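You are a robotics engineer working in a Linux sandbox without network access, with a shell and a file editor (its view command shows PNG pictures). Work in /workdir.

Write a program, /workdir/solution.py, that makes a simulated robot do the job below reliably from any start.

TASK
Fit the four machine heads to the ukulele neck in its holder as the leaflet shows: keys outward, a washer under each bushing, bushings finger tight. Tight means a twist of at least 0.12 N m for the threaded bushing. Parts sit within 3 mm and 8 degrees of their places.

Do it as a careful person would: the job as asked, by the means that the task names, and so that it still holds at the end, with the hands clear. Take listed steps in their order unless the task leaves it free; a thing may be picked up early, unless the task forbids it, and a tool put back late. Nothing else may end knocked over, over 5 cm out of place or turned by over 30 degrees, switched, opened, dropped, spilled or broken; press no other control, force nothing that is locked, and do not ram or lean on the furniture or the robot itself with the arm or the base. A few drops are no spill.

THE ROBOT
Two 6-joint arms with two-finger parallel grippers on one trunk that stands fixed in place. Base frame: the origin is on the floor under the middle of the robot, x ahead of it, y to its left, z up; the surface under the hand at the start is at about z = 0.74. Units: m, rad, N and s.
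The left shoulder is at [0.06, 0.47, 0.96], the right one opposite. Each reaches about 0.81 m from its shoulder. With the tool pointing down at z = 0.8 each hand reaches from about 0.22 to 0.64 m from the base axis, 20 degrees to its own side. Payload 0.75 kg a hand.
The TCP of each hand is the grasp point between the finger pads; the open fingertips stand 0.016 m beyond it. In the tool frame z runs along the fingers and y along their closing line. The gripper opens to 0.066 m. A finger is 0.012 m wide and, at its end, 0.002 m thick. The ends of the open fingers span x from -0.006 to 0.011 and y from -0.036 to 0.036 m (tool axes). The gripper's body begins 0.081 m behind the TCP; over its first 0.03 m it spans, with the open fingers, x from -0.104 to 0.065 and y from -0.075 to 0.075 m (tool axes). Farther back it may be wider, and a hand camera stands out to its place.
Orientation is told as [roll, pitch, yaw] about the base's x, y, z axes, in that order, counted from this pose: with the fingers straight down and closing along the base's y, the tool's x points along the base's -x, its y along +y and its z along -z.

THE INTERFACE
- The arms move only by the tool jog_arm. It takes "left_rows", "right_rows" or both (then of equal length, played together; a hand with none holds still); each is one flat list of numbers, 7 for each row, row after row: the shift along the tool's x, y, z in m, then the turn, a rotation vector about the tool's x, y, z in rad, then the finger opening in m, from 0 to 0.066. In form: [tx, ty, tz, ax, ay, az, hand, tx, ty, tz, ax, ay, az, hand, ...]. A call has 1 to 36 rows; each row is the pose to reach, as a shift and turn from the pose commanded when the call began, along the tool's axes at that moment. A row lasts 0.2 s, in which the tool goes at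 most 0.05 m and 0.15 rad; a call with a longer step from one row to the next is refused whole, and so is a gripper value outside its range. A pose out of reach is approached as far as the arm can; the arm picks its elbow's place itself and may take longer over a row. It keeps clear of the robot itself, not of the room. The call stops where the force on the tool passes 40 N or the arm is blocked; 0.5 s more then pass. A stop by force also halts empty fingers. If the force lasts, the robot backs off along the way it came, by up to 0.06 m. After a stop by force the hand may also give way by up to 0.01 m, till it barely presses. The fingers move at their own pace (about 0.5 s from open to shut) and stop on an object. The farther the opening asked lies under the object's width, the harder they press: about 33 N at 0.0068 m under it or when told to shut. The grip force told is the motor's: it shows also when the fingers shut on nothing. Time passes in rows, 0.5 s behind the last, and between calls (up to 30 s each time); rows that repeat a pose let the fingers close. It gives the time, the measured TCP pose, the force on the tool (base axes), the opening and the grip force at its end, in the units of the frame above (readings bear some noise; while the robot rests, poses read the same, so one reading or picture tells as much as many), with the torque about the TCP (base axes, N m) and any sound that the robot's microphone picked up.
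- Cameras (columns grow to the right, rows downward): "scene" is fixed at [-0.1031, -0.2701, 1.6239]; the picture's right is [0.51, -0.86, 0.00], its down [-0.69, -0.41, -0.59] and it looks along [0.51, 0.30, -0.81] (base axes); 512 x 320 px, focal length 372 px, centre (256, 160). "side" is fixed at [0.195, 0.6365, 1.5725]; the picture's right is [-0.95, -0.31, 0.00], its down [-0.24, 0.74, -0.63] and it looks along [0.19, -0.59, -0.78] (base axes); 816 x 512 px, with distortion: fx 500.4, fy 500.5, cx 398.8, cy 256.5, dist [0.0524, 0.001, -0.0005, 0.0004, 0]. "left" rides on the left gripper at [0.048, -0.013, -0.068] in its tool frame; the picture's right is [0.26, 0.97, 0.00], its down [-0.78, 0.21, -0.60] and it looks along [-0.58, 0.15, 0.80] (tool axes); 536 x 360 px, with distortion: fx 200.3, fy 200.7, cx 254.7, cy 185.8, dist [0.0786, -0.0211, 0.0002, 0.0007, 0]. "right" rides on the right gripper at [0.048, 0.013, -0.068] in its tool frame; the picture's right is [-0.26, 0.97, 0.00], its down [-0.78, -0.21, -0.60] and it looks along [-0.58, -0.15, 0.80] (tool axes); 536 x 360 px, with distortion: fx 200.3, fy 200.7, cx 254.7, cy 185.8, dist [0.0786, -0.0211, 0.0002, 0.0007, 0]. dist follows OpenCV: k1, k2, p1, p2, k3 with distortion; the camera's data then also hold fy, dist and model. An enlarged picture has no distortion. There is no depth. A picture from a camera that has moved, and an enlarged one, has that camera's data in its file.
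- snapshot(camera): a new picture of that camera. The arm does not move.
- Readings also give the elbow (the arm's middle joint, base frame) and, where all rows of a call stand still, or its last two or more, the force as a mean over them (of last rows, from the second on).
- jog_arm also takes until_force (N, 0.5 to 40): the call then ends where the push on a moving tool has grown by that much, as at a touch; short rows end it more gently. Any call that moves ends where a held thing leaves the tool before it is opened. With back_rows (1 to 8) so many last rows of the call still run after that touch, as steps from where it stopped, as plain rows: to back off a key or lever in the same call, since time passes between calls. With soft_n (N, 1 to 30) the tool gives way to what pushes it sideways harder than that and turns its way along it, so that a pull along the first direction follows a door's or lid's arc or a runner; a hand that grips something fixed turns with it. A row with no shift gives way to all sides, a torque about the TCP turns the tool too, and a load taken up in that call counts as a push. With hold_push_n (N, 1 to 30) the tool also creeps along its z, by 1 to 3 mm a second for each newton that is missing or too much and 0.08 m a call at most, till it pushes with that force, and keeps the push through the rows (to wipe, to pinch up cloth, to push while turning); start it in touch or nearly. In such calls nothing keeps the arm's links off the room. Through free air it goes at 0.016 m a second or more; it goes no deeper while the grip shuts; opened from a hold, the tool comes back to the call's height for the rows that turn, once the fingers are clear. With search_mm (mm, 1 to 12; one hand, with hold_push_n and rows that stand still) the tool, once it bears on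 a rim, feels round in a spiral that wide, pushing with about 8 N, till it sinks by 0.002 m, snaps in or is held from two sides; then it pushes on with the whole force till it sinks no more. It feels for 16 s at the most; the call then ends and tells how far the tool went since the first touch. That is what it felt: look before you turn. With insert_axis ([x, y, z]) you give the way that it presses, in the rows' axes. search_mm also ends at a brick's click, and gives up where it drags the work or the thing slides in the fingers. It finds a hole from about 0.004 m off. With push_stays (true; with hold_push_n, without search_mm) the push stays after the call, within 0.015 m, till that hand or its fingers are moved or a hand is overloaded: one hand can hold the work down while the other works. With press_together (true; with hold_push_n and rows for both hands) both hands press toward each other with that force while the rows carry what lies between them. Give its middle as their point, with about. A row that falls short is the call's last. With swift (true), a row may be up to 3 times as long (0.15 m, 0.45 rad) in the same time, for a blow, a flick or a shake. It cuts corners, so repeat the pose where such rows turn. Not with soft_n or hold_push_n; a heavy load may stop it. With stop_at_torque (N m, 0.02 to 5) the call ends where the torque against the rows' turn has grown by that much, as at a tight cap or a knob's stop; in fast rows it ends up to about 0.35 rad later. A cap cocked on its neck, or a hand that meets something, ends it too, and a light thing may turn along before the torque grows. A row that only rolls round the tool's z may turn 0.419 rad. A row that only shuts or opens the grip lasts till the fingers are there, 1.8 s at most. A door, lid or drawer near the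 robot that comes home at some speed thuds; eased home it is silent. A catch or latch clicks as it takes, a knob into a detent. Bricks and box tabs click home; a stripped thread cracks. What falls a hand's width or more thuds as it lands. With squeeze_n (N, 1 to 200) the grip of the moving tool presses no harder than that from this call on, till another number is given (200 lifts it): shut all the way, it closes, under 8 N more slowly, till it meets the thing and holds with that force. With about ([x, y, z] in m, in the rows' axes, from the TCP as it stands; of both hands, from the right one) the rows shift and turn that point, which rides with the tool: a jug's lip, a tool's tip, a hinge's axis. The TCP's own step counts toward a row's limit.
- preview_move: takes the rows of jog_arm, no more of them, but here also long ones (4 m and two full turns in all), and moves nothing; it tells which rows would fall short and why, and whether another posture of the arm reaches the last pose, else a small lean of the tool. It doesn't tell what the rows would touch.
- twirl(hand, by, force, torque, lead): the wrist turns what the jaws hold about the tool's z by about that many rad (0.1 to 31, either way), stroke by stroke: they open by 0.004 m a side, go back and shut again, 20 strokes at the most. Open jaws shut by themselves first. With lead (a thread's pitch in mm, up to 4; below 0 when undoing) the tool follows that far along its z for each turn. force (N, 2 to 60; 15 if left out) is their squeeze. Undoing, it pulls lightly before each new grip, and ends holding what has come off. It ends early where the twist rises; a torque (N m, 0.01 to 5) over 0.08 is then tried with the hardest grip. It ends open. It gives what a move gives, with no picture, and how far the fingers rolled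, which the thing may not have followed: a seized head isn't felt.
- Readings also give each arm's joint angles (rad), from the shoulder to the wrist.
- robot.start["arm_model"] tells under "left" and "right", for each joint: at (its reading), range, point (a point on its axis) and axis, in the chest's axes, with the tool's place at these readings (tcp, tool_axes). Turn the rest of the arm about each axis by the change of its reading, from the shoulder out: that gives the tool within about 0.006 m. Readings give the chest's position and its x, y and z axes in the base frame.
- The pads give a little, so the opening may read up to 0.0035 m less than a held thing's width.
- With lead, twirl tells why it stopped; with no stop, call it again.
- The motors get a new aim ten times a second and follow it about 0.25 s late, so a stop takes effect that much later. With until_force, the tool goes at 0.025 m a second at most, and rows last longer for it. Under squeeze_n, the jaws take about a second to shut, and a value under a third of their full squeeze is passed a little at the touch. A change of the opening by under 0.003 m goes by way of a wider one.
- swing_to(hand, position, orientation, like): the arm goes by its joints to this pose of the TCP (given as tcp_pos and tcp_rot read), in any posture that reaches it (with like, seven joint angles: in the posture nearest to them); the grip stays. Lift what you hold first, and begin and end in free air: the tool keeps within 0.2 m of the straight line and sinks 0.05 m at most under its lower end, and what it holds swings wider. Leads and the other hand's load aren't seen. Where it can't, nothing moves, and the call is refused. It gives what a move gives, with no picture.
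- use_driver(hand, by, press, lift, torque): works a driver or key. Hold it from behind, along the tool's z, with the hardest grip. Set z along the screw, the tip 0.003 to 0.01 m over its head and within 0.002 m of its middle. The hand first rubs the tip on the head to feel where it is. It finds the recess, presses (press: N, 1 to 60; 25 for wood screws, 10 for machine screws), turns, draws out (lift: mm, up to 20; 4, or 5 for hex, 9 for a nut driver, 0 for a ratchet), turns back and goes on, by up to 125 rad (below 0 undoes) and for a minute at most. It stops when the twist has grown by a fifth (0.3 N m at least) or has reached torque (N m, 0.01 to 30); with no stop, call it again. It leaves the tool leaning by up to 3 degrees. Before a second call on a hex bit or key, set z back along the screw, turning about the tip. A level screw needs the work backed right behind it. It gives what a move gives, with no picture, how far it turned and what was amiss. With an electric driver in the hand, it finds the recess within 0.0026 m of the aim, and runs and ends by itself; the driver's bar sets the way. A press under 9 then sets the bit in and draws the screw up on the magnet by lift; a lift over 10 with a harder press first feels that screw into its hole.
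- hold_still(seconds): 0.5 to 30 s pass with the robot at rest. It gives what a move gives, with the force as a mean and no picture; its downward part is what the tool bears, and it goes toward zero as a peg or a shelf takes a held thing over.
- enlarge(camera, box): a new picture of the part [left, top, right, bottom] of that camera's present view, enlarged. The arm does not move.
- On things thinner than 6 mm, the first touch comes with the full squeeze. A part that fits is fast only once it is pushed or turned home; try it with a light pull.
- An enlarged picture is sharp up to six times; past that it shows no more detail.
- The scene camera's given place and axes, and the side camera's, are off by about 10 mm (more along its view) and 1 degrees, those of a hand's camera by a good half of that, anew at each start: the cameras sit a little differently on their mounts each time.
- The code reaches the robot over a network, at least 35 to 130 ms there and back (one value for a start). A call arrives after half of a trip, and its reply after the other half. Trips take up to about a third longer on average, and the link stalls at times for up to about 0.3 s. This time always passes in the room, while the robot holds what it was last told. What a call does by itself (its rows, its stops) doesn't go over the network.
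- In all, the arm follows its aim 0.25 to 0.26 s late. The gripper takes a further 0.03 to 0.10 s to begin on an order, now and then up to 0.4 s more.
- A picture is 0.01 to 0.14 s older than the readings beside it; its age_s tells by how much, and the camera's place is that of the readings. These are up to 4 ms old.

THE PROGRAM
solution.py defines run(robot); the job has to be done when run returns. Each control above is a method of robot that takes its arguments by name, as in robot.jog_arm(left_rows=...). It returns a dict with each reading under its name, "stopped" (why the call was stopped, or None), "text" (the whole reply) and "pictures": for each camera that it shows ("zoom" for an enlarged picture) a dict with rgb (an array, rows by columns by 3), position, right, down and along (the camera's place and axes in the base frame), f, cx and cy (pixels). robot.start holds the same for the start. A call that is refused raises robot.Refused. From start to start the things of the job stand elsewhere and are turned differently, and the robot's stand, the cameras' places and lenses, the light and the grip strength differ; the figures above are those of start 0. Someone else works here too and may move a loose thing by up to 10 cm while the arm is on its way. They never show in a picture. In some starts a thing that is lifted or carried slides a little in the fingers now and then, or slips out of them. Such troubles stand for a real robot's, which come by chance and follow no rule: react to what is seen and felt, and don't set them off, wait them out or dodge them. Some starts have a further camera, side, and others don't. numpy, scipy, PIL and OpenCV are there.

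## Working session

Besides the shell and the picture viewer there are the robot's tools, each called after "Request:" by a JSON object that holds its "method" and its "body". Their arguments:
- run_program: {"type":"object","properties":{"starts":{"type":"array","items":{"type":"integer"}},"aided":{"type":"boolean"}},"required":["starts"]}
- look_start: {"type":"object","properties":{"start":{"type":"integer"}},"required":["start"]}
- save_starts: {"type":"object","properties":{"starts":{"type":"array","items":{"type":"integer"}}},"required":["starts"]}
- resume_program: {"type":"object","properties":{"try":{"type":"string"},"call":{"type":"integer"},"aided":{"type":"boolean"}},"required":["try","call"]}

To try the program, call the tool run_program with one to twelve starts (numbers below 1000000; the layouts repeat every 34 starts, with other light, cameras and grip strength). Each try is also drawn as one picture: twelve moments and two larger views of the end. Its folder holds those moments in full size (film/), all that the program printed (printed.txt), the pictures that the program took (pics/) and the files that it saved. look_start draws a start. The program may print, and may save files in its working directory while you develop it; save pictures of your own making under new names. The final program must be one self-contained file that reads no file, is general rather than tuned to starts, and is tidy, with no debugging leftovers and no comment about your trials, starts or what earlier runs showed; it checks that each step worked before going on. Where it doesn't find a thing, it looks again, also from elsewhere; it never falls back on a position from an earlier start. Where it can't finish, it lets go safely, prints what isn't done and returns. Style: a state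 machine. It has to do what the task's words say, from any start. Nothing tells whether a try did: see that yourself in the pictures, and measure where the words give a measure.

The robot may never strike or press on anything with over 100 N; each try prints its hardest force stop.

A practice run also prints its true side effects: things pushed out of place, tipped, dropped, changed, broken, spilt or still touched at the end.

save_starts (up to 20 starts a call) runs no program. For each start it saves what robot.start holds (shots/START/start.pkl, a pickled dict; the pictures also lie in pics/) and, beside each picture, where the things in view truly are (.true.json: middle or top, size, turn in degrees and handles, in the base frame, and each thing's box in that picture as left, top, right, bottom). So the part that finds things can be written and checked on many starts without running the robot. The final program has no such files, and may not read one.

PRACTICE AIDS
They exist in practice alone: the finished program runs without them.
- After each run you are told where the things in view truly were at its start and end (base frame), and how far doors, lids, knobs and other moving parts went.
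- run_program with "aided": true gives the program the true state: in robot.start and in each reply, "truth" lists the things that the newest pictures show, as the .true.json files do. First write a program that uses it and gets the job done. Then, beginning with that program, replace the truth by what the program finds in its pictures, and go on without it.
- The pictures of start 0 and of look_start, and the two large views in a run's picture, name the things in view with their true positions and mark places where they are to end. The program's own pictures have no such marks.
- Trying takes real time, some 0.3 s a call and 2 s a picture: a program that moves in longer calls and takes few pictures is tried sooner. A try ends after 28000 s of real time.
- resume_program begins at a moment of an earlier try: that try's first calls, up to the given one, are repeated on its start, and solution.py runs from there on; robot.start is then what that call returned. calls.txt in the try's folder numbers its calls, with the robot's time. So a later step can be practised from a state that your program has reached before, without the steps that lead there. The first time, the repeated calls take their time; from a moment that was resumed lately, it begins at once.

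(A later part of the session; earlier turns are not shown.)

Request:
{"method": "run_program", "body": {"starts": [85,87,71,72,83,70,73,84,80,78,76,69]}}

```text
start 85: the program ran to its end; ended at 378 s after 176 calls; force stops 7, the hardest at 40 N; side effects: none; picture: runs/034_start85/film.png
truly, at the start (base frame, m): machine head middle [0.445, -0.21, 0.765], turned -2.0 degrees; machine head middle [0.561, -0.1, 0.765], turned 154.0 degrees; machine head middle [0.468, -0.101, 0.765], turned -104.0 degrees; machine head middle [0.631, -0.214, 0.765], turned 38.0 degrees; bass ukulele neck middle [0.313, 0.212, 0.754], turned -87.0 degrees; washer middle [0.332, -0.086, 0.759], turned -91.0 degrees; washer middle [0.331, -0.131, 0.759], turned -91.0 degrees; washer middle [0.33, -0.175, 0.759], turned -91.0 degrees; washer middle [0.329, -0.22, 0.759], turned -91.0 degrees; threaded bushing middle [0.424, 0.27, 0.747], turned 140.0 degrees; threaded bushing middle [0.27, -0.171, 0.747], turned 15.0 degrees; threaded bushing middle [0.614, 0.018, 0.747], turned 139.0 degrees; threaded bushing middle [0.551, -0.236, 0.747], turned -148.0 degrees; washer board middle [0.356, -0.154, 0.749], turned -91.0 degrees
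truly, at the end (base frame, m): machine head middle [0.445, -0.21, 0.765], turned -2.0 degrees; machine head middle [0.561, -0.1, 0.765], turned 154.0 degrees; machine head middle [0.468, -0.101, 0.765], turned -104.0 degrees; machine head middle [0.631, -0.214, 0.765], turned 38.0 degrees; bass ukulele neck middle [0.313, 0.212, 0.754], turned -87.0 degrees; washer middle [0.332, -0.086, 0.759], turned -91.0 degrees; washer middle [0.331, -0.131, 0.759], turned -91.0 degrees; washer middle [0.33, -0.175, 0.759], turned -91.0 degrees; washer middle [0.329, -0.22, 0.759], turned -91.0 degrees; threaded bushing middle [0.424, 0.27, 0.747], turned 140.0 degrees; threaded bushing middle [0.27, -0.171, 0.747], turned 15.0 degrees; threaded bushing middle [0.614, 0.018, 0.747], turned 139.0 degrees; threaded bushing middle [0.551, -0.236, 0.747], turned -148.0 degrees; control knob middle [0.33, 0.55, 0.758], turned -90.0 degrees; control knob middle [0.4, 0.55, 0.758], turned -90.0 degrees; knob board middle [0.365, 0.585, 0.748], turned -90.0 degrees
Pick: stopped in row 24 (left hand): the force on the tool passed its limit at 40 N (the readings are from after the stop); the commanded pose is now the measured one.
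Pick: stopped in row 4 (left hand): the force on the tool passed its limit at 40 N (the readings are from after the stop); the commanded pose is now the measured one.
Pick: stopped in row 4 (left hand): the force on the tool passed its limit at 40 N (the readings are from after the stop); the commanded pose is now the measured one.
Pick: stopped in row 8 (left hand): the force on the tool passed its limit at 40 N (the readings are from after the stop); the commanded pose is now the measured one.
Pick: stopped in row 6 (left hand): the force on the tool passed its limit at 40 N (the readings are from after the stop); the commanded pose is now the measured one.
Pick: stopped in row 3 (left hand): the force on the tool passed its limit at 40 N (the readings are from after the stop); the commanded pose is now the measured one.
Pick: stopped in row 8 (left hand): the force on the tool passed its limit at 40 N (the readings are from after the stop); the commanded pose is now the measured one.
Pick: something holds the left hand back.
Not done - machine head: 4 not fitted; neck: 1 not fitted; washer: 4 not fitted; bushing: 4 not fitted.

start 87: the program ran to its end; ended at 546 s after 324 calls; force stops 0; side effects: none; picture: runs/034_start87/film.png
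truly, at the start (base frame, m): machine head middle [0.583, -0.198, 0.765], turned -77.0 degrees; machine head middle [0.42, -0.089, 0.765], turned 107.0 degrees; machine head middle [0.507, -0.126, 0.765], turned -100.0 degrees; machine head middle [0.436, -0.223, 0.765], turned 107.0 degrees; bass ukulele neck middle [0.321, 0.203, 0.754], turned -94.0 degrees; washer middle [0.28, -0.101, 0.759], turned -89.0 degrees; washer middle [0.281, -0.146, 0.759], turned -89.0 degrees; washer middle [0.282, -0.191, 0.759], turned -89.0 degrees; washer middle [0.283, -0.236, 0.759], turned -89.0 degrees; threaded bushing middle [0.609, -0.15, 0.747], turned 79.0 degrees; threaded bushing middle [0.603, -0.029, 0.747], turned -59.0 degrees; threaded bushing middle [0.622, 0.028, 0.747], turned -152.0 degrees; threaded bushing middle [0.406, -0.035, 0.747], turned 168.0 degrees; washer board middle [0.306, -0.168, 0.749], turned -89.0 degrees
truly, at the end (base frame, m): machine head middle [0.545, 0.043, 0.783], turned -90.0 degrees; machine head middle [0.465, 0.043, 0.783], turned 90.0 degrees; machine head middle [0.545, 0.097, 0.783], turned -90.0 degrees; machine head middle [0.436, -0.223, 0.765], turned 107.0 degrees; bass ukulele neck middle [0.321, 0.203, 0.754], turned -94.0 degrees; washer middle [0.28, -0.101, 0.759], turned -89.0 degrees; washer middle [0.281, -0.146, 0.759], turned -89.0 degrees; washer middle [0.282, -0.191, 0.759], turned -89.0 degrees; washer middle [0.283, -0.236, 0.759], turned -89.0 degrees; threaded bushing middle [0.609, -0.15, 0.747], turned 79.0 degrees; threaded bushing middle [0.603, -0.029, 0.747], turned -59.0 degrees; threaded bushing middle [0.332, -0.052, 0.747], turned 151.0 degrees; threaded bushing middle [0.406, -0.035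, 0.747], turned 168.0 degrees; control knob middle [0.33, 0.55, 0.758], turned -90.0 degrees; control knob middle [0.4, 0.55, 0.758], turned -90.0 degrees; switch tip middle [0.33, 0.62, 0.759], turned -90.0 degrees
Choose: no machine head can be taken to its place.
Choose: no machine head can be taken to its place.
Choose: no machine head can be taken to its place.
Choose: no machine head can be taken to its place.
Choose: no machine head can be taken to its place.
Choose: no machine head can be taken to its place.
Choose: no machine head can be taken to its place.
Choose: no machine head can be taken to its place.
Not done - machine head: 1 not fitted; neck: 1 not fitted; washer: 4 not fitted; bushing: 4 not fitted.

start 71: the program ran to its end; ended at 2320 s after 1282 calls; force stops 0; side effects: none; picture: runs/034_start71/film.png
truly, at the start (base frame, m): machine head middle [0.395, -0.065, 0.765], turned 102.0 degrees; machine head middle [0.56, -0.092, 0.765], turned 151.0 degrees; machine head middle [0.457, -0.135, 0.765], turned 111.0 degrees; machine head middle [0.419, -0.217, 0.765], turned 43.0 degrees; bass ukulele neck middle [0.267, 0.272, 0.754], turned -83.0 degrees; washer middle [0.265, -0.083, 0.759], turned -90.0 degrees; washer middle [0.265, -0.128, 0.759], turned -90.0 degrees; washer middle [0.265, -0.173, 0.759], turned -90.0 degrees; washer middle [0.265, -0.218, 0.759], turned -90.0 degrees; threaded bushing middle [0.391, -0.124, 0.749], turned -108.0 degrees; threaded bushing middle [0.503, -0.059, 0.747], turned -141.0 degrees; threaded bushing middle [0.21, -0.13, 0.747], turned -22.0 degrees; threaded bushing middle [0.498, -0.228, 0.747], turned 106.0 degrees; washer board middle [0.29, -0.15, 0.749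], turned -90.0 degrees
truly, at the end (base frame, m): machine head middle [0.415, 0.043, 0.783], turned 88.0 degrees; machine head middle [0.415, 0.097, 0.783], turned 89.0 degrees; machine head middle [0.495, 0.097, 0.783], turned -91.0 degrees; machine head middle [0.495, 0.042, 0.783], turned -92.0 degrees; bass ukulele neck middle [0.455, 0.225, 0.788], turned -90.0 degrees; washer middle [0.478, 0.043, 0.789], turned 12.0 degrees; washer middle [0.432, 0.043, 0.789], turned 161.0 degrees; washer middle [0.478, 0.097, 0.789], turned 140.0 degrees; washer middle [0.432, 0.097, 0.789], turned 156.0 degrees; threaded bushing middle [0.432, 0.097, 0.789], turned 36.0 degrees; threaded bushing middle [0.478, 0.043, 0.789], turned 174.0 degrees; threaded bushing middle [0.478, 0.097, 0.789], turned 175.0 degrees; threaded bushing middle [0.432, 0.043, 0.789], turned 114.0 degrees; control knob middle [0.28, 0.55, 0.758], turned -90.0 degrees; control knob middle [0.35, 0.55, 0.758], turned -90.0 degrees; knob board middle [0.315, 0.585, 0.748], turned -90.0 degrees
Done: all parts are fitted and the bushings are tight.

start 72: the program ran to its end; ended at 855 s after 484 calls; force stops 0; side effects: none; picture: runs/034_start72/film.png
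truly, at the start (base frame, m): machine head middle [0.471, -0.087, 0.765], turned -32.0 degrees; machine head middle [0.652, -0.114, 0.765], turned -52.0 degrees; machine head middle [0.202, 0.054, 0.765], turned -176.0 degrees; machine head middle [0.551, -0.13, 0.765], turned 23.0 degrees; bass ukulele neck middle [0.309, 0.264, 0.754], turned -99.0 degrees; washer middle [0.265, -0.083, 0.759], turned -90.0 degrees; washer middle [0.265, -0.128, 0.759], turned -90.0 degrees; washer middle [0.265, -0.173, 0.759], turned -90.0 degrees; washer middle [0.265, -0.218, 0.759], turned -90.0 degrees; threaded bushing middle [0.248, 0.002, 0.747], turned 178.0 degrees; threaded bushing middle [0.432, -0.046, 0.747], turned 109.0 degrees; threaded bushing middle [0.397, -0.088, 0.747], turned 89.0 degrees; threaded bushing middle [0.335, -0.006, 0.747], turned 103.0 degrees; washer board middle [0.29, -0.15, 0.749], turned -90.0 degrees
truly, at the end (base frame, m): machine head middle [0.495, 0.097, 0.783], turned -90.0 degrees; machine head middle [0.485, -0.138, 0.765], turned -177.0 degrees; machine head middle [0.495, 0.043, 0.783], turned -90.0 degrees; machine head middle [0.415, 0.043, 0.783], turned 89.0 degrees; bass ukulele neck middle [0.309, 0.264, 0.754], turned -99.0 degrees; washer middle [0.265, -0.083, 0.759], turned -90.0 degrees; washer middle [0.265, -0.128, 0.759], turned -90.0 degrees; washer middle [0.265, -0.173, 0.759], turned -90.0 degrees; washer middle [0.265, -0.218, 0.759], turned -90.0 degrees; threaded bushing middle [0.248, 0.002, 0.747], turned 178.0 degrees; threaded bushing middle [0.432, -0.046, 0.747], turned 109.0 degrees; threaded bushing middle [0.397, -0.088, 0.747], turned 89.0 degrees; threaded bushing middle [0.335, -0.006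, 0.747], turned 103.0 degrees; control knob middle [0.28, 0.55, 0.758], turned -90.0 degrees; control knob middle [0.35, 0.55, 0.758], turned -90.0 degrees; knob board middle [0.315, 0.585, 0.748], turned -90.0 degrees
Pick: the machine head is no longer there.
Not done - machine head: 1 not fitted; neck: 1 not fitted; washer: 4 not fitted; bushing: 4 not fitted.

start 83: the program ran to its end; ended at 3069 s after 1572 calls; force stops 0; side effects: none; picture: runs/034_start83/film.png
truly, at the start (base frame, m): machine head middle [0.496, -0.059, 0.765], turned 126.0 degrees; machine head middle [0.617, -0.063, 0.765], turned -58.0 degrees; machine head middle [0.462, -0.164, 0.765], turned -64.0 degrees; machine head middle [0.595, -0.147, 0.765], turned 112.0 degrees; bass ukulele neck middle [0.347, 0.259, 0.754], turned -87.0 degrees; washer middle [0.315, -0.082, 0.759], turned -90.0 degrees; washer middle [0.315, -0.127, 0.759], turned -90.0 degrees; washer middle [0.315, -0.172, 0.759], turned -90.0 degrees; washer middle [0.315, -0.217, 0.759], turned -90.0 degrees; threaded bushing middle [0.545, -0.231, 0.747], turned -118.0 degrees; threaded bushing middle [0.423, -0.058, 0.747], turned -137.0 degrees; threaded bushing middle [0.471, -0.253, 0.747], turned -77.0 degrees; threaded bushing middle [0.425, -0.213, 0.747], turned 115.0 degrees; washer board middle [0.34, -0.15, 0.749], turned -90.0 degrees
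truly, at the end (base frame, m): machine head middle [0.465, 0.044, 0.783], turned 89.0 degrees; machine head middle [0.545, 0.043, 0.783], turned -91.0 degrees; machine head middle [0.545, 0.097, 0.783], turned -92.0 degrees; machine head middle [0.465, 0.098, 0.783], turned 88.0 degrees; bass ukulele neck middle [0.505, 0.225, 0.788], turned -90.0 degrees; washer middle [0.528, 0.043, 0.789], turned -124.0 degrees; washer middle [0.482, 0.043, 0.789], turned 154.0 degrees; washer middle [0.482, 0.097, 0.789], turned 136.0 degrees; washer middle [0.528, 0.097, 0.789], turned 8.0 degrees; threaded bushing middle [0.482, 0.043, 0.789], turned -129.0 degrees; threaded bushing middle [0.528, 0.043, 0.789], turned -156.0 degrees; threaded bushing middle [0.528, 0.097, 0.789], turned -34.0 degrees; threaded bushing middle [0.482, 0.097, 0.789], turned 177.0 degrees; control knob middle [0.33, 0.55, 0.758], turned -90.0 degrees; control knob middle [0.4, 0.55, 0.758], turned -90.0 degrees; switch tip middle [0.33, 0.62, 0.759], turned -90.0 degrees
Survey: the left arm fell short.
Pick: the machine head is no longer there.
Pick: the washer doesn't lie as it seemed to.
Pick: the bushing is no longer there.
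Pick: the bushing is no longer there.
Pick: the bushing is no longer there.
Done: all parts are fitted and the bushings are tight.

start 70: the program ran to its end; ended at 521 s after 306 calls; force stops 0; side effects: none; picture: runs/034_start70/film.png
truly, at the start (base frame, m): machine head middle [0.451, -0.13, 0.765], turned 7.0 degrees; machine head middle [0.498, -0.22, 0.765], turned 65.0 degrees; machine head middle [0.562, -0.096, 0.765], turned 85.0 degrees; machine head middle [0.379, -0.238, 0.765], turned 92.0 degrees; bass ukulele neck middle [0.279, 0.185, 0.754], turned -80.0 degrees; washer middle [0.249, -0.141, 0.759], turned -93.0 degrees; washer middle [0.247, -0.186, 0.759], turned -93.0 degrees; washer middle [0.244, -0.231, 0.759], turned -93.0 degrees; washer middle [0.242, -0.276, 0.759], turned -93.0 degrees; threaded bushing middle [0.281, -0.272, 0.757], turned -123.0 degrees; threaded bushing middle [0.45, -0.315, 0.747], turned 50.0 degrees; threaded bushing middle [0.247, -0.076, 0.747], turned 57.0 degrees; threaded bushing middle [0.62, -0.233, 0.747], turned 100.0 degrees; washer board middle [0.27, -0.21, 0.749], turned -93.0 degrees; leaflet middle [0.7, 0.16, 0.873], turned -90.0 degrees
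truly, at the end (base frame, m): machine head middle [0.495, 0.047, 0.783], turned -91.0 degrees; machine head middle [0.415, 0.047, 0.783], turned 89.0 degrees; machine head middle [0.558, -0.099, 0.765], turned 85.0 degrees; machine head middle [0.415, -0.007, 0.783], turned 90.0 degrees; bass ukulele neck middle [0.279, 0.185, 0.754], turned -80.0 degrees; washer middle [0.249, -0.141, 0.759], turned -93.0 degrees; washer middle [0.247, -0.186, 0.759], turned -93.0 degrees; washer middle [0.244, -0.231, 0.759], turned -93.0 degrees; washer middle [0.242, -0.276, 0.759], turned -93.0 degrees; threaded bushing middle [0.281, -0.272, 0.757], turned -123.0 degrees; threaded bushing middle [0.45, -0.315, 0.747], turned 50.0 degrees; threaded bushing middle [0.247, -0.076, 0.747], turned 57.0 degrees; threaded bushing middle [0.62, -0.233, 0.747], turned 100.0 degrees; control knob middle [0.28, 0.5, 0.758], turned -90.0 degrees; control knob middle [0.35, 0.5, 0.758], turned -90.0 degrees; knob board middle [0.315, 0.535, 0.748], turned -90.0 degrees
Choose: no machine head can be taken to its place.
Choose: no machine head can be taken to its place.
Choose: no machine head can be taken to its place.
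Choose: no machine head can be taken to its place.
Choose: no machine head can be taken to its place.
Choose: no machine head can be taken to its place.
Choose: no machine head can be taken to its place.
Choose: no machine head can be taken to its place.
Not done - machine head: 1 not fitted; neck: 1 not fitted; washer: 4 not fitted; bushing: 4 not fitted.

start 73: the program ran to its end; ended at 2444 s after 1085 calls; force stops 0; side effects: wn head0 on the floor; wn head3 on the floor; picture: runs/034_start73/film.png
truly, at the start (base frame, m): machine head middle [0.535, -0.098, 0.765], turned 104.0 degrees; machine head middle [0.615, -0.158, 0.765], turned 104.0 degrees; machine head middle [0.57, -0.268, 0.765], turned 161.0 degrees; machine head middle [0.692, -0.273, 0.765], turned -133.0 degrees; bass ukulele neck middle [0.393, 0.143, 0.754], turned -92.0 degrees; washer middle [0.365, -0.133, 0.759], turned -90.0 degrees; washer middle [0.365, -0.178, 0.759], turned -90.0 degrees; washer middle [0.365, -0.223, 0.759], turned -90.0 degrees; washer middle [0.365, -0.268, 0.759], turned -90.0 degrees; threaded bushing middle [0.512, -0.16, 0.747], turned -171.0 degrees; threaded bushing middle [0.625, -0.217, 0.747], turned -72.0 degrees; threaded bushing middle [0.678, -0.144, 0.747], turned -168.0 degrees; threaded bushing middle [0.298, -0.22, 0.747], turned -52.0 degrees; washer board middle [0.39, -0.2, 0.749], turned -90.0 degrees
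truly, at the end (base frame, m): machine head middle [0.696, -0.016, 0.025], turned 85.0 degrees; machine head middle [0.515, -0.007, 0.783], turned 90.0 degrees; machine head middle [0.595, -0.008, 0.783], turned -90.0 degrees; machine head middle [0.192, 0.333, 0.015], turned 113.0 degrees; bass ukulele neck middle [0.393, 0.143, 0.754], turned -92.0 degrees; washer middle [0.365, -0.133, 0.759], turned -90.0 degrees; washer middle [0.365, -0.178, 0.759], turned -90.0 degrees; washer middle [0.365, -0.223, 0.759], turned -90.0 degrees; washer middle [0.365, -0.268, 0.759], turned -90.0 degrees; threaded bushing middle [0.512, -0.16, 0.747], turned -171.0 degrees; threaded bushing middle [0.625, -0.217, 0.747], turned -72.0 degrees; threaded bushing middle [0.678, -0.144, 0.747], turned -168.0 degrees; threaded bushing middle [0.298, -0.22, 0.747], turned -52.0 degrees; control knob middle [0.38, 0.5, 0.758], turned -90.0 degrees; switch tip middle [0.38, 0.57, 0.759], turned -90.0 degrees; control knob middle [0.45, 0.5, 0.758], turned -90.0 degrees
Pick: the machine head is no longer there.
Pick: the machine head is no longer there.
Pick: the machine head is no longer there.
Pick: the machine head is no longer there.
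Pick: the machine head is no longer there.
Pick: the machine head is no longer there.
Pick: the machine head is no longer there.
Pick: the machine head is no longer there.
Choose: no machine head was found.
Not done - machine head: 2 not fitted; neck: 1 not fitted; washer: 4 not fitted; bushing: 4 not fitted.

start 84: the program ran to its end; ended at 2748 s after 1458 calls; force stops 0; side effects: none; picture: runs/034_start84/film.png
truly, at the start (base frame, m): machine head middle [0.49, -0.242, 0.765], turned 25.0 degrees; machine head middle [0.507, -0.155, 0.765], turned -176.0 degrees; machine head middle [0.442, -0.32, 0.765], turned 130.0 degrees; machine head middle [0.7, -0.191, 0.765], turned 33.0 degrees; bass ukulele neck middle [0.347, 0.102, 0.754], turned -88.0 degrees; washer middle [0.315, -0.183, 0.759], turned -90.0 degrees; washer middle [0.315, -0.228, 0.759], turned -90.0 degrees; washer middle [0.315, -0.273, 0.759], turned -90.0 degrees; washer middle [0.315, -0.318, 0.759], turned -90.0 degrees; threaded bushing middle [0.253, -0.099, 0.747], turned 15.0 degrees; threaded bushing middle [0.742, -0.261, 0.747], turned 165.0 degrees; threaded bushing middle [0.508, -0.334, 0.747], turned 42.0 degrees; threaded bushing middle [0.432, -0.162, 0.747], turned 114.0 degrees; washer board middle [0.34, -0.25, 0.749], turned -90.0 degrees
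truly, at the end (base frame, m): machine head middle [0.465, -0.003, 0.783], turned 88.0 degrees; machine head middle [0.545, -0.004, 0.783], turned -92.0 degrees; machine head middle [0.545, -0.058, 0.783], turned -92.0 degrees; machine head middle [0.465, -0.056, 0.783], turned 89.0 degrees; bass ukulele neck middle [0.504, 0.125, 0.788], turned -90.0 degrees; washer middle [0.528, -0.057, 0.789], turned -55.0 degrees; washer middle [0.528, -0.003, 0.789], turned -48.0 degrees; washer middle [0.482, -0.057, 0.789], turned -45.0 degrees; washer middle [0.482, -0.003, 0.789], turned 4.0 degrees; threaded bushing middle [0.528, -0.057, 0.789], turned -76.0 degrees; threaded bushing middle [0.482, -0.057, 0.789], turned -147.0 degrees; threaded bushing middle [0.482, -0.003, 0.789], turned 2.0 degrees; threaded bushing middle [0.528, -0.003, 0.789], turned 28.0 degrees; control knob middle [0.33, 0.45, 0.758], turned -90.0 degrees; switch tip middle [0.33, 0.52, 0.759], turned -90.0 degrees; control knob middle [0.4, 0.45, 0.758], turned -90.0 degrees
Place: the neck catches on the heads.
Pick: the bushing is no longer there.
Done: all parts are fitted and the bushings are tight.

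start 80: the program ran to its end; ended at 1548 s after 797 calls; force stops 1, the hardest at 40 N; side effects: none; picture: runs/034_start80/film.png
truly, at the start (base frame, m): machine head middle [0.451, -0.11, 0.765], turned 2.0 degrees; machine head middle [0.618, -0.002, 0.765], turned 69.0 degrees; machine head middle [0.484, -0.011, 0.765], turned -164.0 degrees; machine head middle [0.531, -0.08, 0.765], turned 99.0 degrees; bass ukulele neck middle [0.306, 0.3, 0.754], turned -90.0 degrees; washer middle [0.315, -0.033, 0.759], turned -90.0 degrees; washer middle [0.315, -0.078, 0.759], turned -90.0 degrees; washer middle [0.315, -0.123, 0.759], turned -90.0 degrees; washer middle [0.315, -0.168, 0.759], turned -90.0 degrees; threaded bushing middle [0.26, -0.141, 0.747], turned -137.0 degrees; threaded bushing middle [0.274, 0.046, 0.747], turned -18.0 degrees; threaded bushing middle [0.363, -0.205, 0.747], turned -106.0 degrees; threaded bushing middle [0.408, 0.072, 0.747], turned 93.0 degrees; washer board middle [0.34, -0.1, 0.749], turned -90.0 degrees
truly, at the end (base frame, m): machine head middle [0.545, 0.147, 0.783], turned -89.0 degrees; machine head middle [0.618, -0.002, 0.765], turned 69.0 degrees; machine head middle [0.545, 0.093, 0.783], turned -90.0 degrees; machine head middle [0.465, 0.093, 0.783], turned 90.0 degrees; bass ukulele neck middle [0.306, 0.3, 0.754], turned -90.0 degrees; washer middle [0.315, -0.033, 0.759], turned -90.0 degrees; washer middle [0.315, -0.078, 0.759], turned -90.0 degrees; washer middle [0.315, -0.123, 0.759], turned -90.0 degrees; washer middle [0.315, -0.168, 0.759], turned -90.0 degrees; threaded bushing middle [0.26, -0.141, 0.747], turned -137.0 degrees; threaded bushing middle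 [0.274, 0.046, 0.747], turned -18.0 degrees; threaded bushing middle [0.363, -0.205, 0.747], turned -106.0 degrees; threaded bushing middle [0.408, 0.072, 0.747], turned 93.0 degrees; control knob middle [0.33, 0.6, 0.758], turned -90.0 degrees; control knob middle [0.4, 0.6, 0.758], turned -90.0 degrees; knob board middle [0.365, 0.635, 0.748], turned -90.0 degrees
Place: the machine head doesn't go in.
Pick: the machine head is no longer there.
Pick: the machine head is no longer there.
Pick: stopped in row 5 (left hand): the force on the tool passed its limit at 40 N (the readings are from after the stop); the commanded pose is now the measured one.
Pick: something holds the left hand back.
Pick: the machine head is no longer there.
Pick: the machine head is no longer there.
Pick: the machine head is no longer there.
Pick: the machine head is no longer there.
Not done - machine head: 1 not fitted; neck: 1 not fitted; washer: 4 not fitted; bushing: 4 not fitted.

start 78: the program ran to its end; ended at 2548 s after 1416 calls; force stops 0; side effects: none; picture: runs/034_start78/film.png
truly, at the start (base frame, m): machine head middle [0.412, -0.132, 0.765], turned 84.0 degrees; machine head middle [0.585, -0.235, 0.765], turned 88.0 degrees; machine head middle [0.419, -0.221, 0.765], turned -87.0 degrees; machine head middle [0.565, -0.086, 0.765], turned -16.0 degrees; bass ukulele neck middle [0.245, 0.16, 0.754], turned -88.0 degrees; washer middle [0.282, -0.143, 0.759], turned -90.0 degrees; washer middle [0.281, -0.188, 0.759], turned -90.0 degrees; washer middle [0.281, -0.233, 0.759], turned -90.0 degrees; washer middle [0.281, -0.278, 0.759], turned -90.0 degrees; threaded bushing middle [0.499, -0.105, 0.747], turned -144.0 degrees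; threaded bushing middle [0.209, -0.128, 0.747], turned 55.0 degrees; threaded bushing middle [0.617, -0.148, 0.747], turned 115.0 degrees; threaded bushing middle [0.507, -0.164, 0.747], turned 92.0 degrees; washer board middle [0.306, -0.211, 0.749], turned -90.0 degrees; leaflet middle [0.722, 0.146, 0.873], turned -88.0 degrees
truly, at the end (base frame, m): machine head middle [0.415, -0.006, 0.783], turned 88.0 degrees; machine head middle [0.415, 0.048, 0.783], turned 88.0 degrees; machine head middle [0.495, -0.007, 0.783], turned -92.0 degrees; machine head middle [0.495, 0.046, 0.783], turned -92.0 degrees; bass ukulele neck middle [0.455, 0.175, 0.788], turned -90.0 degrees; washer middle [0.478, 0.047, 0.789], turned 156.0 degrees; washer middle [0.478, -0.007, 0.789], turned -41.0 degrees; washer middle [0.432, -0.007, 0.789], turned -55.0 degrees; washer middle [0.432, 0.047, 0.789], turned 161.0 degrees; threaded bushing middle [0.478, -0.007, 0.789], turned 174.0 degrees; threaded bushing middle [0.432, 0.047, 0.789], turned -134.0 degrees; threaded bushing middle [0.478, 0.047, 0.789], turned 118.0 degrees; threaded bushing middle [0.432, -0.007, 0.789], turned 58.0 degrees; control knob middle [0.28, 0.5, 0.758], turned -90.0 degrees; control knob middle [0.35, 0.5, 0.758], turned -90.0 degrees; knob board middle [0.315, 0.535, 0.748], turned -90.0 degrees
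Place: the bushing's place isn't seen.
Done: all parts are fitted and the bushings are tight.

start 76: the program ran to its end; ended at 2370 s after 1316 calls; force stops 0; side effects: none; picture: runs/034_start76/film.png
truly, at the start (base frame, m): machine head middle [0.443, -0.037, 0.765], turned -131.0 degrees; machine head middle [0.628, -0.05, 0.765], turned -19.0 degrees; machine head middle [0.495, -0.131, 0.765], turned -56.0 degrees; machine head middle [0.512, -0.195, 0.765], turned 93.0 degrees; bass ukulele neck middle [0.33, 0.229, 0.754], turned -95.0 degrees; washer middle [0.31, -0.106, 0.759], turned -89.0 degrees; washer middle [0.311, -0.151, 0.759], turned -89.0 degrees; washer middle [0.311, -0.196, 0.759], turned -89.0 degrees; washer middle [0.312, -0.241, 0.759], turned -89.0 degrees; threaded bushing middle [0.61, -0.22, 0.747], turned -61.0 degrees; threaded bushing middle [0.564, -0.053, 0.747], turned -11.0 degrees; threaded bushing middle [0.528, -0.037, 0.747], turned 81.0 degrees; threaded bushing middle [0.423, -0.211, 0.747], turned 5.0 degrees; washer board middle [0.336, -0.173, 0.749], turned -89.0 degrees
truly, at the end (base frame, m): machine head middle [0.545, 0.042, 0.783], turned -92.0 degrees; machine head middle [0.465, 0.097, 0.783], turned 88.0 degrees; machine head middle [0.545, 0.096, 0.783], turned -92.0 degrees; machine head middle [0.465, 0.044, 0.783], turned 88.0 degrees; bass ukulele neck middle [0.505, 0.225, 0.788], turned -90.0 degrees; washer middle [0.528, 0.043, 0.789], turned -120.0 degrees; washer middle [0.528, 0.097, 0.789], turned -99.0 degrees; washer middle [0.482, 0.043, 0.789], turned -20.0 degrees; washer middle [0.482, 0.097, 0.789], turned -124.0 degrees; threaded bushing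 middle [0.528, 0.043, 0.789], turned -13.0 degrees; threaded bushing middle [0.482, 0.097, 0.789], turned 26.0 degrees; threaded bushing middle [0.482, 0.043, 0.789], turned 55.0 degrees; threaded bushing middle [0.528, 0.097, 0.789], turned 29.0 degrees; control knob middle [0.33, 0.55, 0.758], turned -90.0 degrees; control knob middle [0.4, 0.55, 0.758], turned -90.0 degrees; knob board middle [0.365, 0.585, 0.748], turned -90.0 degrees
Place: the machine head has turned in the fingers.
Place: the washer has turned in the fingers.
Done: all parts are fitted and the bushings are tight.

start 69: the program ran to its end; ended at 882 s after 547 calls; force stops 0; side effects: none; picture: runs/034_start69/film.png
truly, at the start (base frame, m): machine head middle [0.478, -0.062, 0.765], turned 20.0 degrees; machine head middle [0.637, -0.077, 0.765], turned -26.0 degrees; machine head middle [0.546, -0.188, 0.765], turned -96.0 degrees; machine head middle [0.238, -0.067, 0.765], turned 171.0 degrees; bass ukulele neck middle [0.333, 0.239, 0.754], turned -97.0 degrees; washer middle [0.319, -0.057, 0.759], turned -87.0 degrees; washer middle [0.322, -0.102, 0.759], turned -87.0 degrees; washer middle [0.324, -0.147, 0.759], turned -87.0 degrees; washer middle [0.327, -0.192, 0.759], turned -87.0 degrees; threaded bushing middle [0.455, -0.126, 0.747], turned -85.0 degrees; threaded bushing middle [0.417, -0.255, 0.747], turned -141.0 degrees; threaded bushing middle [0.323, -0.242, 0.747], turned -106.0 degrees; threaded bushing middle [0.577, -0.106, 0.747], turned -51.0 degrees; washer board middle [0.348, -0.123, 0.749], turned -87.0 degrees
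truly, at the end (base frame, m): machine head middle [0.465, 0.043, 0.783], turned 90.0 degrees; machine head middle [0.465, 0.097, 0.783], turned 90.0 degrees; machine head middle [0.545, 0.097, 0.783], turned -90.0 degrees; machine head middle [0.545, 0.043, 0.783], turned -90.0 degrees; bass ukulele neck middle [0.505, 0.225, 0.788], turned -90.0 degrees; washer middle [0.528, 0.043, 0.789], turned -103.0 degrees; washer middle [0.482, 0.043, 0.789], turned -32.0 degrees; washer middle [0.483, 0.044, 0.79], turned 122.0 degrees; washer middle [0.528, 0.097, 0.789], turned 164.0 degrees; threaded bushing middle [0.455, -0.126, 0.747], turned -85.0 degrees; threaded bushing middle [0.417, -0.255, 0.747], turned -141.0 degrees; threaded bushing middle [0.323, -0.242, 0.747], turned -106.0 degrees; threaded bushing middle [0.577, -0.106, 0.747], turned -51.0 degrees; control knob middle [0.33, 0.55, 0.758], turned -90.0 degrees; control knob middle [0.4, 0.55, 0.758], turned -90.0 degrees; knob board middle [0.365, 0.585, 0.748], turned -90.0 degrees
Place: the machine head has turned in the fingers.
Place: the washer has turned in the fingers.
Place: the washer's place isn't seen.
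Place: the washer's place isn't seen.
Place: the washer has turned in the fingers.
Place: the washer has turned in the fingers.
Place: something holds the left hand back.
Place: the washer has turned in the fingers.
Choose: no washer can be taken to its place.
Choose: no washer can be taken to its place.
Choose: no washer can be taken to its place.
Choose: no washer can be taken to its place.
Choose: no washer can be taken to its place.
Choose: no washer can be taken to its place.
Choose: no washer can be taken to its place.
Choose: no washer can be taken to its place.
Not done - washer: 1 not fitted; bushing: 4 not fitted.
```

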